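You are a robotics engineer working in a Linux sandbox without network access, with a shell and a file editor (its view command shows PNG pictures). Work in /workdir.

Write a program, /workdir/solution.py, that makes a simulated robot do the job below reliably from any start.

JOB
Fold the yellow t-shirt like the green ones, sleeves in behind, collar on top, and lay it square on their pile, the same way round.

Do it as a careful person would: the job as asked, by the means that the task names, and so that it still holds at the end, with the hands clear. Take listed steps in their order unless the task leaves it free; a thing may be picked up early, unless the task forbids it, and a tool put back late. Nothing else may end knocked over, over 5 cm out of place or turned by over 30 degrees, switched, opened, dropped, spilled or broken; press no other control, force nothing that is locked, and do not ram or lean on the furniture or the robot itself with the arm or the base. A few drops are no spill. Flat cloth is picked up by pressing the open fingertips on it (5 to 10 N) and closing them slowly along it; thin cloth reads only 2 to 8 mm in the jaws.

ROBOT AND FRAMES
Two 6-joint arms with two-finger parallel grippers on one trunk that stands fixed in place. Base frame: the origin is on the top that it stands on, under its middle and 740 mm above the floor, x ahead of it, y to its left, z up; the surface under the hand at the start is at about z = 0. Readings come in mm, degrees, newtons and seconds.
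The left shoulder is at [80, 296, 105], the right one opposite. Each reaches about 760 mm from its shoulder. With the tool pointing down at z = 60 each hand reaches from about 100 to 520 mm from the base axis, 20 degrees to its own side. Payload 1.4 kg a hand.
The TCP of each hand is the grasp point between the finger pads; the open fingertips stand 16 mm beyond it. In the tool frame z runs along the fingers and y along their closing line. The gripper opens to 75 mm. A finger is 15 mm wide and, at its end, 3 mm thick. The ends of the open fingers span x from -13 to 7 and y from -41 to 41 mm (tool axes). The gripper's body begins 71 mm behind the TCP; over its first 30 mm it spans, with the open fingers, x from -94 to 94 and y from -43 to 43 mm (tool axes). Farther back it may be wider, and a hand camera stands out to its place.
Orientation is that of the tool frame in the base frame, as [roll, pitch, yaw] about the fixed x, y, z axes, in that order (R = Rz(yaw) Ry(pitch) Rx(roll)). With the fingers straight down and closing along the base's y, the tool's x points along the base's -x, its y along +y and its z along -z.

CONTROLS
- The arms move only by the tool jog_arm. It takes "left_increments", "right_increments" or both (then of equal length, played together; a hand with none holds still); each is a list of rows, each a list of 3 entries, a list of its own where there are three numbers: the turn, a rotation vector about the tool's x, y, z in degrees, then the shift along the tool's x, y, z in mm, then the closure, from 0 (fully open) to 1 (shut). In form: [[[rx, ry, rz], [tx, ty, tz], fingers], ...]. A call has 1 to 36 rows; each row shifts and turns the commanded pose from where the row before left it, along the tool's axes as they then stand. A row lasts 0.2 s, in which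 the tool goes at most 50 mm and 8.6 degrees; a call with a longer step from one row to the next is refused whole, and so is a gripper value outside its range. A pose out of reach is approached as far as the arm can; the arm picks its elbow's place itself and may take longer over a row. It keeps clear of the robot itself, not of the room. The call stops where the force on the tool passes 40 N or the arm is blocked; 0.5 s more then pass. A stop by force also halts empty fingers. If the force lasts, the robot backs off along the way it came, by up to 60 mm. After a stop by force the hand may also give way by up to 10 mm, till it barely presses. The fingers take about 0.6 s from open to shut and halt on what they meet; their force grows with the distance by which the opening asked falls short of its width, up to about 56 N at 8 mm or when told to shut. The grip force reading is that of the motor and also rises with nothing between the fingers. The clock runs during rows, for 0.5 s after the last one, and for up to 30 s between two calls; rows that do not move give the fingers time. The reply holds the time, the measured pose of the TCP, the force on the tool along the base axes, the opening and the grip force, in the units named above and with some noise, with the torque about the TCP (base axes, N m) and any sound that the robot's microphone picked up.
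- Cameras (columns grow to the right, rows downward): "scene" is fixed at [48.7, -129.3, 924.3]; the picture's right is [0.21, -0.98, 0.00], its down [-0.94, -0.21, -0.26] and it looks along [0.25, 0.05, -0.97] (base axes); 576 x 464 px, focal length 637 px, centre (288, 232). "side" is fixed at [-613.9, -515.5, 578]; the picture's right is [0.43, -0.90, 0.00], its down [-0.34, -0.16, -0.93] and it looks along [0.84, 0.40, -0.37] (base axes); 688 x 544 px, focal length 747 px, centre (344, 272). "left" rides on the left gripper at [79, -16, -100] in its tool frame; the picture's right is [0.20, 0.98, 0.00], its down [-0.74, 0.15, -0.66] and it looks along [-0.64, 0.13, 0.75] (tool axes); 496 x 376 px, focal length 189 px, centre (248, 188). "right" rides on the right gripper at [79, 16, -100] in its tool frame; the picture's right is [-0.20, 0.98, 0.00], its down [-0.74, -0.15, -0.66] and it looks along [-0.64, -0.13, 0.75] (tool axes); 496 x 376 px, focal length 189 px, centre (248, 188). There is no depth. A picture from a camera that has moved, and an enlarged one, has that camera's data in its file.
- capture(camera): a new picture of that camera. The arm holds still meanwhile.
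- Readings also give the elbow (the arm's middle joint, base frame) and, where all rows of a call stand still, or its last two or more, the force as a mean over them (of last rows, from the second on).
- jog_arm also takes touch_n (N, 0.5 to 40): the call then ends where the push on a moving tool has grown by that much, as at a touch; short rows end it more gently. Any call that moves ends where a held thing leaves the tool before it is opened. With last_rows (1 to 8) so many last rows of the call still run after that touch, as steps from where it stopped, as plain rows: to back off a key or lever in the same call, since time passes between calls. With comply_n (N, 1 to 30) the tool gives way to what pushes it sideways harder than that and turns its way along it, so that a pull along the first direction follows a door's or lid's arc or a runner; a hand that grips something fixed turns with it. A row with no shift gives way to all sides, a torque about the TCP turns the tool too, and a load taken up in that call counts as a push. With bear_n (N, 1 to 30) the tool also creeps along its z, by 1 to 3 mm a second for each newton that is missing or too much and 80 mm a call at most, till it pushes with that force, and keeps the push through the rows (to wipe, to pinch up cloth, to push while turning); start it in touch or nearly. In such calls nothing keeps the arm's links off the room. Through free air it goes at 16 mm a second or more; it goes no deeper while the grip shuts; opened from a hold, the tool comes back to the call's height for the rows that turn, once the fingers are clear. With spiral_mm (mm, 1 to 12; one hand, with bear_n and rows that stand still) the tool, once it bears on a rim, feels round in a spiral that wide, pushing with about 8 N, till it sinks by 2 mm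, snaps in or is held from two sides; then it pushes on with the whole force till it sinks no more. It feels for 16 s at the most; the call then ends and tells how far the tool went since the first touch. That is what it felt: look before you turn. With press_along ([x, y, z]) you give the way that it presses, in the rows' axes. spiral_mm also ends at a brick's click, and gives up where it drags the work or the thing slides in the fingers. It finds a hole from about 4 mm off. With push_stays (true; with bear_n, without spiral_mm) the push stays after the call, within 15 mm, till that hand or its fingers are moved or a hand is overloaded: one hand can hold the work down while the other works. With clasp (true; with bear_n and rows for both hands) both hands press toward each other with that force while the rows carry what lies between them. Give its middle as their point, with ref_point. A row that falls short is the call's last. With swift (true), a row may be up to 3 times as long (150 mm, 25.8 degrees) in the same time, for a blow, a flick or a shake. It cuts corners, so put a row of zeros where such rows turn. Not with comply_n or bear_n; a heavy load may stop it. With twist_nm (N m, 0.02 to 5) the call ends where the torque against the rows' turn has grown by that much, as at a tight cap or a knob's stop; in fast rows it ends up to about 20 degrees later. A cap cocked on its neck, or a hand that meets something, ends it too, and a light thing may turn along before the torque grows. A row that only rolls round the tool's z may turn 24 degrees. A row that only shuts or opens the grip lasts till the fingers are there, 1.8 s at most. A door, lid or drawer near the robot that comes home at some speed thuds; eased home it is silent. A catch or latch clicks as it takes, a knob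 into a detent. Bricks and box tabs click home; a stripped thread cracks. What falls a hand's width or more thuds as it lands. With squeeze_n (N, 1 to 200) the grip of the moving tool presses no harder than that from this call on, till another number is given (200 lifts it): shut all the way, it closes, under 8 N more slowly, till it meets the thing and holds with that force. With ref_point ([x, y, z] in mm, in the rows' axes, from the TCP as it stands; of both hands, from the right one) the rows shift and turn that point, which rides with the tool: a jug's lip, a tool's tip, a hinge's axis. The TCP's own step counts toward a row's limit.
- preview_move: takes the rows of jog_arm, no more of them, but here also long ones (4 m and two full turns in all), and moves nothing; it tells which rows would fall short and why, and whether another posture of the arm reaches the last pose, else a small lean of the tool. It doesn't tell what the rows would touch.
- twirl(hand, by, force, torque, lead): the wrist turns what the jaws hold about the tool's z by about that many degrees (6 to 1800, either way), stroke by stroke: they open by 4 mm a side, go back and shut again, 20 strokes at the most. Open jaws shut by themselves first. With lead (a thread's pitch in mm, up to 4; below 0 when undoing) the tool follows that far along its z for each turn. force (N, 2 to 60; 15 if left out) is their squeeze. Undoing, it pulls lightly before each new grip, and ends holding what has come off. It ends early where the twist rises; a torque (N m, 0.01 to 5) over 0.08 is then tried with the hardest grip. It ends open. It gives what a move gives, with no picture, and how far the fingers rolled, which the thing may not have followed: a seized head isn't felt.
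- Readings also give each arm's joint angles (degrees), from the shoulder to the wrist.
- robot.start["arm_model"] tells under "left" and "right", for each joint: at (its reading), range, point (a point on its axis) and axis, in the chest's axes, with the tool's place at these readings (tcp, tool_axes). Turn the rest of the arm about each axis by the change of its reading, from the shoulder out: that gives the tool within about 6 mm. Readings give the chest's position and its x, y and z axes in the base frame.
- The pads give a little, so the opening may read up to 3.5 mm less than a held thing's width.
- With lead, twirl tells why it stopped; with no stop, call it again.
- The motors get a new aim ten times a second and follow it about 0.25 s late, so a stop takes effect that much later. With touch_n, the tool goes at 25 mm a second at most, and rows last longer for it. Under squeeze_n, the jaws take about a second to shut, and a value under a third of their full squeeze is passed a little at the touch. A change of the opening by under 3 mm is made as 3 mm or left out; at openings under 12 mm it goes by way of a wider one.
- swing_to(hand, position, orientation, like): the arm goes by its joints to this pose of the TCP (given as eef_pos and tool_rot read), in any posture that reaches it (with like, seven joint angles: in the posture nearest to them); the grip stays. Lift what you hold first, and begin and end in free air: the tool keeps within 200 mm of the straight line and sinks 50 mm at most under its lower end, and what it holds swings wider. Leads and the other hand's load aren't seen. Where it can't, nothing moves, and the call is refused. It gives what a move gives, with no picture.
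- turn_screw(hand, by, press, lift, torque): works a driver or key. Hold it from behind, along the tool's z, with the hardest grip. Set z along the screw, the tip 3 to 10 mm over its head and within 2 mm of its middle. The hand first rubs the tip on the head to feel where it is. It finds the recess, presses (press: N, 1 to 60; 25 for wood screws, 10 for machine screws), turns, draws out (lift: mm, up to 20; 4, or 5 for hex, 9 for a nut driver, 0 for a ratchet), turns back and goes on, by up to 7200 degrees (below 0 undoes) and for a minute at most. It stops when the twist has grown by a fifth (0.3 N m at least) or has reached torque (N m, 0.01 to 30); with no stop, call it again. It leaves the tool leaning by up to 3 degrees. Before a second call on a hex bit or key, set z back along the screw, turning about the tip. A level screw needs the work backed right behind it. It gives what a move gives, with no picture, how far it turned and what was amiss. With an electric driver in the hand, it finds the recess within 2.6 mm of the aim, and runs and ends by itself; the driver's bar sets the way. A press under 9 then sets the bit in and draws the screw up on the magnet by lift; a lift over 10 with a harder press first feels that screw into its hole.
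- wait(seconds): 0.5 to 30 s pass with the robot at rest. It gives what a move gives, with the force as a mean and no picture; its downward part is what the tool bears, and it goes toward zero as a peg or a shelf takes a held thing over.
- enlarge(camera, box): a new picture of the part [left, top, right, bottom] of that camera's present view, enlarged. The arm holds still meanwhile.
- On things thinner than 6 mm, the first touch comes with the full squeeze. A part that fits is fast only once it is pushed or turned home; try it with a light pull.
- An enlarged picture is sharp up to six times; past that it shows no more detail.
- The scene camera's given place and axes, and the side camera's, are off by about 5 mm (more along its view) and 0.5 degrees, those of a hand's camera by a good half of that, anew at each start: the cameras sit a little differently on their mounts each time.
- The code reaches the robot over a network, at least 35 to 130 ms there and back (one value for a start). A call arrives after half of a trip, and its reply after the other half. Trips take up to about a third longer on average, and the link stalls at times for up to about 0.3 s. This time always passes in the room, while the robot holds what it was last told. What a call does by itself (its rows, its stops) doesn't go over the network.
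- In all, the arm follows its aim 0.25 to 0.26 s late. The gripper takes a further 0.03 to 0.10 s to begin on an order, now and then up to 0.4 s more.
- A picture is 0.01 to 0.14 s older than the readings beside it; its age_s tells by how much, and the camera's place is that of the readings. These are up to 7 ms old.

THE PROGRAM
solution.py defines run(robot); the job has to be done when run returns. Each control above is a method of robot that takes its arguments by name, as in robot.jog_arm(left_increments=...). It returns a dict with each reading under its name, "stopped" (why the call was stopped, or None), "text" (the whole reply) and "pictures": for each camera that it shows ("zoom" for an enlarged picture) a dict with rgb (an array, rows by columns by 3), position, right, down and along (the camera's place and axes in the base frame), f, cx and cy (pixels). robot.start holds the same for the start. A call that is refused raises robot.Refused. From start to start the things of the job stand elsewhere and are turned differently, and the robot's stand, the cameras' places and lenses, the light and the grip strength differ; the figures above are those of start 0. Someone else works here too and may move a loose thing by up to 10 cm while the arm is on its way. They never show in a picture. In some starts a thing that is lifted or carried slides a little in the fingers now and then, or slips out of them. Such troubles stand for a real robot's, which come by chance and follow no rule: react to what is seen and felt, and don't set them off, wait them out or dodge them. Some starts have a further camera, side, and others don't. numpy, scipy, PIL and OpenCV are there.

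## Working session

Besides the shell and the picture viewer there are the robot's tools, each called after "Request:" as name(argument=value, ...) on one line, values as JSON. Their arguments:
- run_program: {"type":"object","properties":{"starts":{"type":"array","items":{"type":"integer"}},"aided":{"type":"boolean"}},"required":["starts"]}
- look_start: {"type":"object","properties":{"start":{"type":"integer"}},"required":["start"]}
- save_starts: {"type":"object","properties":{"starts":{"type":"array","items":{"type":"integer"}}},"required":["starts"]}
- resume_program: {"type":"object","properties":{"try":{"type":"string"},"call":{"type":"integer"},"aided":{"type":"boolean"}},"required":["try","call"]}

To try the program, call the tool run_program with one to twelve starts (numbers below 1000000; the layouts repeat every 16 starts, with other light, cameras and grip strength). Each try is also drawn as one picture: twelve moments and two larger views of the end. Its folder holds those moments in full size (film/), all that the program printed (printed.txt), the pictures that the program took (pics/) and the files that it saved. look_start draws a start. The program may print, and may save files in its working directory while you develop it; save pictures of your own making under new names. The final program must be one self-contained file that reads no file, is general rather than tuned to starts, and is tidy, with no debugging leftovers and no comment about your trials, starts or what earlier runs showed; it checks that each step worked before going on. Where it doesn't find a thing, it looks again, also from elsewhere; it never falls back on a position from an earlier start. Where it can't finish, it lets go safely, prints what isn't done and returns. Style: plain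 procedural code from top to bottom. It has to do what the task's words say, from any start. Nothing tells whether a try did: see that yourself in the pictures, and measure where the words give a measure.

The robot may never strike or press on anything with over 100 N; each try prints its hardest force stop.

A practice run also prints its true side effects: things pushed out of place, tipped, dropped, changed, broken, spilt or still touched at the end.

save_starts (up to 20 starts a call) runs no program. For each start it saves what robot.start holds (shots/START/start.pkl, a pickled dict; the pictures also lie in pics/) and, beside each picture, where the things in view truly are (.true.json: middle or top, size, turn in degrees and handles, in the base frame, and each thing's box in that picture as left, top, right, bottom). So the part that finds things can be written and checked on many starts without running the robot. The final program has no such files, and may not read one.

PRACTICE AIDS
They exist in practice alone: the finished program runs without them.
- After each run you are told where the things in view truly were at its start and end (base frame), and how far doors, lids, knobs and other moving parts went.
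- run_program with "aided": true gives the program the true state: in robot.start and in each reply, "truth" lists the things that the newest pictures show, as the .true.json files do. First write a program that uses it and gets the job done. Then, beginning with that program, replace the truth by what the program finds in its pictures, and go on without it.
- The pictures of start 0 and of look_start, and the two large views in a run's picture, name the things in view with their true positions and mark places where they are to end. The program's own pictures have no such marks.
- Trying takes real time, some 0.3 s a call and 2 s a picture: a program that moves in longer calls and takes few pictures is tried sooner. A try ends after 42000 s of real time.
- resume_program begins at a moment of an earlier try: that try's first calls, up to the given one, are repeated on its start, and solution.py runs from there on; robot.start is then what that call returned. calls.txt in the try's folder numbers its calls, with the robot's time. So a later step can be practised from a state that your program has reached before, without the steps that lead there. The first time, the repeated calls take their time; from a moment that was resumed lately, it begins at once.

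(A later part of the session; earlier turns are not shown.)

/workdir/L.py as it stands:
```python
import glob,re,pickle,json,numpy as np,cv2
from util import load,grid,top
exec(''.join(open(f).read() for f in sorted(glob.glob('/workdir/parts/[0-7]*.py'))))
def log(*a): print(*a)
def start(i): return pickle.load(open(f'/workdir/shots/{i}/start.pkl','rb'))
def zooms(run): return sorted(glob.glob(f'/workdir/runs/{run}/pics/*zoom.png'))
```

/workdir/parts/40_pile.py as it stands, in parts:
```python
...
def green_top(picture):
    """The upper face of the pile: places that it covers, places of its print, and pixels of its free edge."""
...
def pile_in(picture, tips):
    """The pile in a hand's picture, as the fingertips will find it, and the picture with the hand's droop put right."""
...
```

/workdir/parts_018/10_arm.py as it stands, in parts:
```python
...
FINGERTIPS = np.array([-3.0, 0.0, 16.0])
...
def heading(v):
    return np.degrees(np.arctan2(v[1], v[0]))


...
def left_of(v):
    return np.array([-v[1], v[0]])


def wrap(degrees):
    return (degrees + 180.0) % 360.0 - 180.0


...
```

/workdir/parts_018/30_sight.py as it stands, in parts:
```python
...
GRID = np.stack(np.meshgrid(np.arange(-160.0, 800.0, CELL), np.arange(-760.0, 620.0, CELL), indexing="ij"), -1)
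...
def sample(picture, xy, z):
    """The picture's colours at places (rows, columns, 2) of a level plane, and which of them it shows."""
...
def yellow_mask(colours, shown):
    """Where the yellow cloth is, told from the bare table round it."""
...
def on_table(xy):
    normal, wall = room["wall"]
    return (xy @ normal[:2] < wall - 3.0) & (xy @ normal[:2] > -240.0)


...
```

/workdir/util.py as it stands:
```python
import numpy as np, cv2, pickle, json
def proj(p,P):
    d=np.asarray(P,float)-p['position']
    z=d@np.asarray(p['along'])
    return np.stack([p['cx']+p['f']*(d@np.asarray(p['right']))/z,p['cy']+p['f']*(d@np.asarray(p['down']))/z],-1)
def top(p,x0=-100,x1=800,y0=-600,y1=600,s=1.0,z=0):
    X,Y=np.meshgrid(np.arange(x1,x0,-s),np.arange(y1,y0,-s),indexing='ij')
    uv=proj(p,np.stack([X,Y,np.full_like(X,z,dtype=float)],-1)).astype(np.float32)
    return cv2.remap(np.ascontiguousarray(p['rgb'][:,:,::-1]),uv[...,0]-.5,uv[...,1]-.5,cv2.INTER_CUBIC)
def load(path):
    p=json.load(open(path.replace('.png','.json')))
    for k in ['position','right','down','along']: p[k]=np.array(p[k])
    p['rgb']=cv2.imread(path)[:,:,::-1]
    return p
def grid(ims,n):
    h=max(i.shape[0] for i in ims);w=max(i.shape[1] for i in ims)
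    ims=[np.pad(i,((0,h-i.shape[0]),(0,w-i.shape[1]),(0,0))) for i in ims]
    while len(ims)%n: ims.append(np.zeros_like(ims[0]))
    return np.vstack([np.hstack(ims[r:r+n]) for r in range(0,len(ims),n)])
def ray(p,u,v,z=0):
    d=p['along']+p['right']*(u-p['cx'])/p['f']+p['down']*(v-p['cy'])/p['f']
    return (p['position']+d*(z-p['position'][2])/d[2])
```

View /workdir/v/a.png

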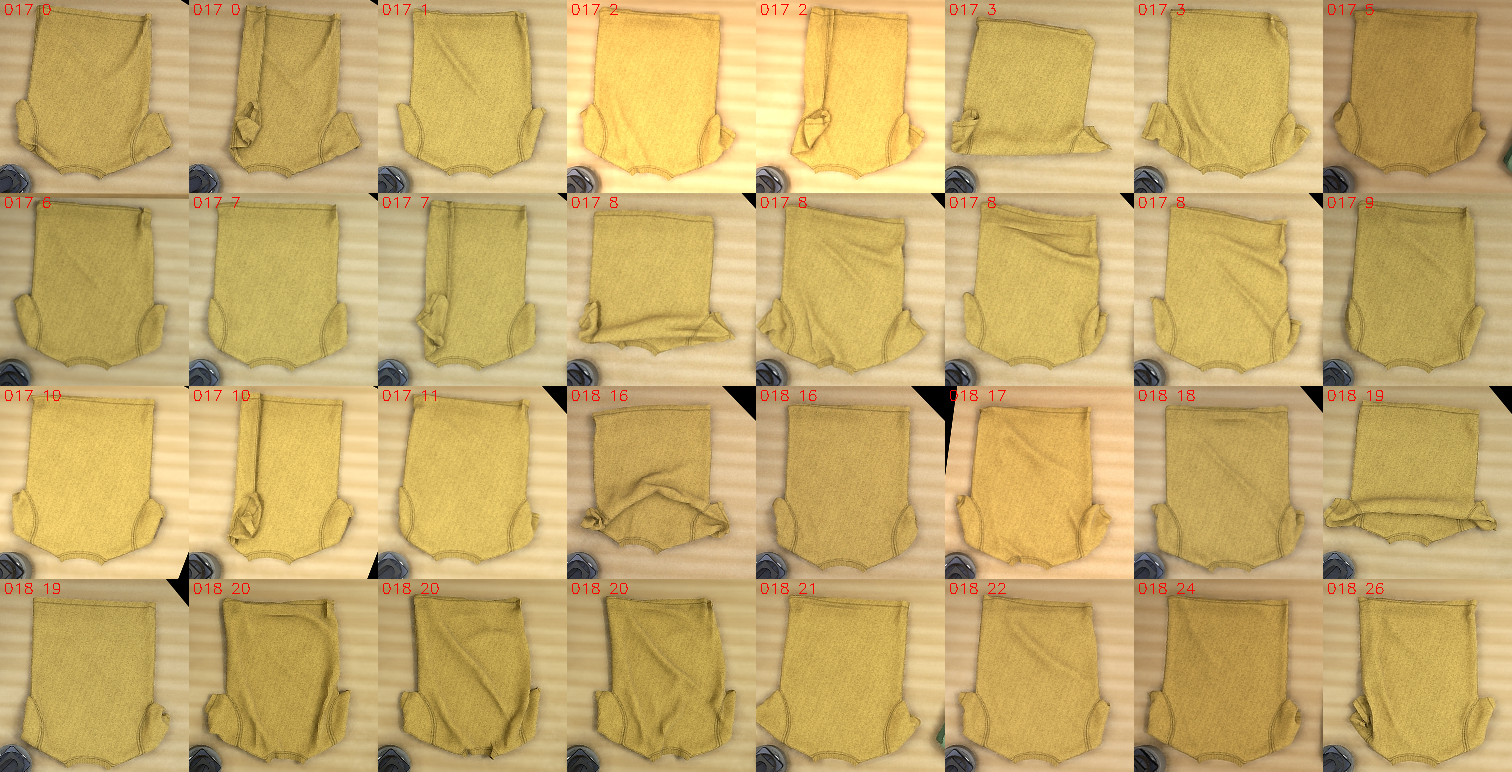

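```bash
cd /workdir && cat > pv.py <<'E'
from L import *
import L
XY=[(449,-400,29),(397,-492,66),(500,-366,33),(450,-426,19),(472,-367,28),(474,-321,17),(525,-378,79),(406,-432,61),(475,-325,38),(524,-372,22),(470,-387,64),(469,-441,58),(493,-341,45),(450,-528,49),(449,-374,15),(479,-364,50)]
def tips_of(p):
    R=np.array([p['right'],p['down'],p['along']]); lens=np.array([[-0.20,0.98,0.],[-0.74,-0.15,-0.66],[-0.64,-0.13,0.75]])
    return np.array(p['position'])+R.T@lens@(FINGERTIPS-[79,16,-100])
def views(pat):
  for d in sorted(glob.glob(pat)):
    t=open(d+'/log.txt').read(); n=t.count('PILE'); c=0
    for q in sorted(glob.glob(d+'/pics/*_right.png'))[1:]:
        p=load(q)
        if p['position'][2]>300 and p['position'][1]<-100 and c<n:
            c+=1; yield d,XY[int(d.split('start')[1])%16],p
E
python - <<'E'
from pv import *
L.log=lambda *a: None
for d,xy,p in views('runs/01[78]_start*'):
    r=pile_in(p,tips_of(p)); t=green_top(r['picture'])
    if t: print(d[5:],round(wrap(heading(r['axis'])-xy[2])),((t[1].mean(0)-t[0].mean(0))@np.array([r['axis'],left_of(r['axis'])]).T).round(),len(t[1]),len(t[0])*4,end=' | ')
E
```

```text
017_start1 2 [-51.  -7.] 391 33932 | 017_start1 2 [-43.  -2.] 395 37356 | 017_start10 1 [-42.  -2.] 400 37068 | 017_start11 2 [-47.  -5.] 376 35732 | 017_start2 -2 [-42.  -3.] 387 37504 | 017_start2 -2 [-41.  -3.] 400 37112 | 017_start3 -1 [-41.  -2.] 402 37376 | 017_start5 -1 [-41.  -2.] 432 37812 | 017_start6 2 [-44.  -3.] 398 37124 | 017_start7 1 [-45.  -4.] 354 36988 | 017_start7 1 [-43.  -4.] 354 37040 | 017_start8 -2 [-42.  -3.] 407 37756 | 017_start9 -1 [-44.   0.] 350 36260 | 017_start9 -3 [-42.  -2.] 405 37556 | 018_start16 -1 [-46.   1.] 396 36352 | 018_start16 -2 [-47.   2.] 381 36388 | 018_start16 0 [-41.  -1.] 410 37032 |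 018_start17 2 [-47.  -4.] 284 37176 | 018_start17 2 [-42.  -2.] 401 37480 | 018_start18 -3 [-44.  -2.] 378 37124 | 018_start19 -2 [-46.  -0.] 328 36608 | 018_start19 -3 [-41.  -4.] 376 37536 | 018_start19 93 [ 1. 25.] 370 36016 | 018_start19 91 [-1. 19.] 431 36756 | 018_start19 0 [-43.  -1.] 354 36108 | 018_start19 -1 [-47.   1.] 288 35844 | 018_start21 0 [-42.  -1.] 383 37432 | 018_start24 -1 [-44.  -5.] 350 37564 | 018_start26 1 [-45.  -1.] 344 37000 | 
```

```bash
cd /workdir && python - <<'E'
from L import *
ims=[]
for k in (0,1,2,3,5,7,10,13):
    p=start(k)['pictures']['scene']
    c,sh=sample(p,GRID,4.); sh&=on_table(GRID)
    m=yellow_mask(c,sh)
    r,g,b=np.moveaxis(np.log(c+4.),-1,0); warm=r-b; light=c.max(-1)
    tw,tl=np.median(warm[sh&~m]),np.median(light[sh&~m])
    bare=sh&~m&(warm>tw-0.16)&(light>0.55*tl)
    v=c[:,:,::-1].astype(np.uint8).copy(); v[~bare&~m&sh]=(255,0,0); 
    ims+= [cv2.resize(c[:,:,::-1].astype(np.uint8)[40:400,130:600],None,fx=.75,fy=.75),cv2.resize(v[40:400,130:600],None,fx=.75,fy=.75)]
    print(k,round(tw,2),round(tl))
cv2.imwrite('v/a.png',grid(ims,4))
E
```

```text
0 0.39 191
1 0.39 210
2 0.45 254
3 0.38 215
5 0.48 170
7 0.32 195
10 0.45 229
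13 0.39 201
```

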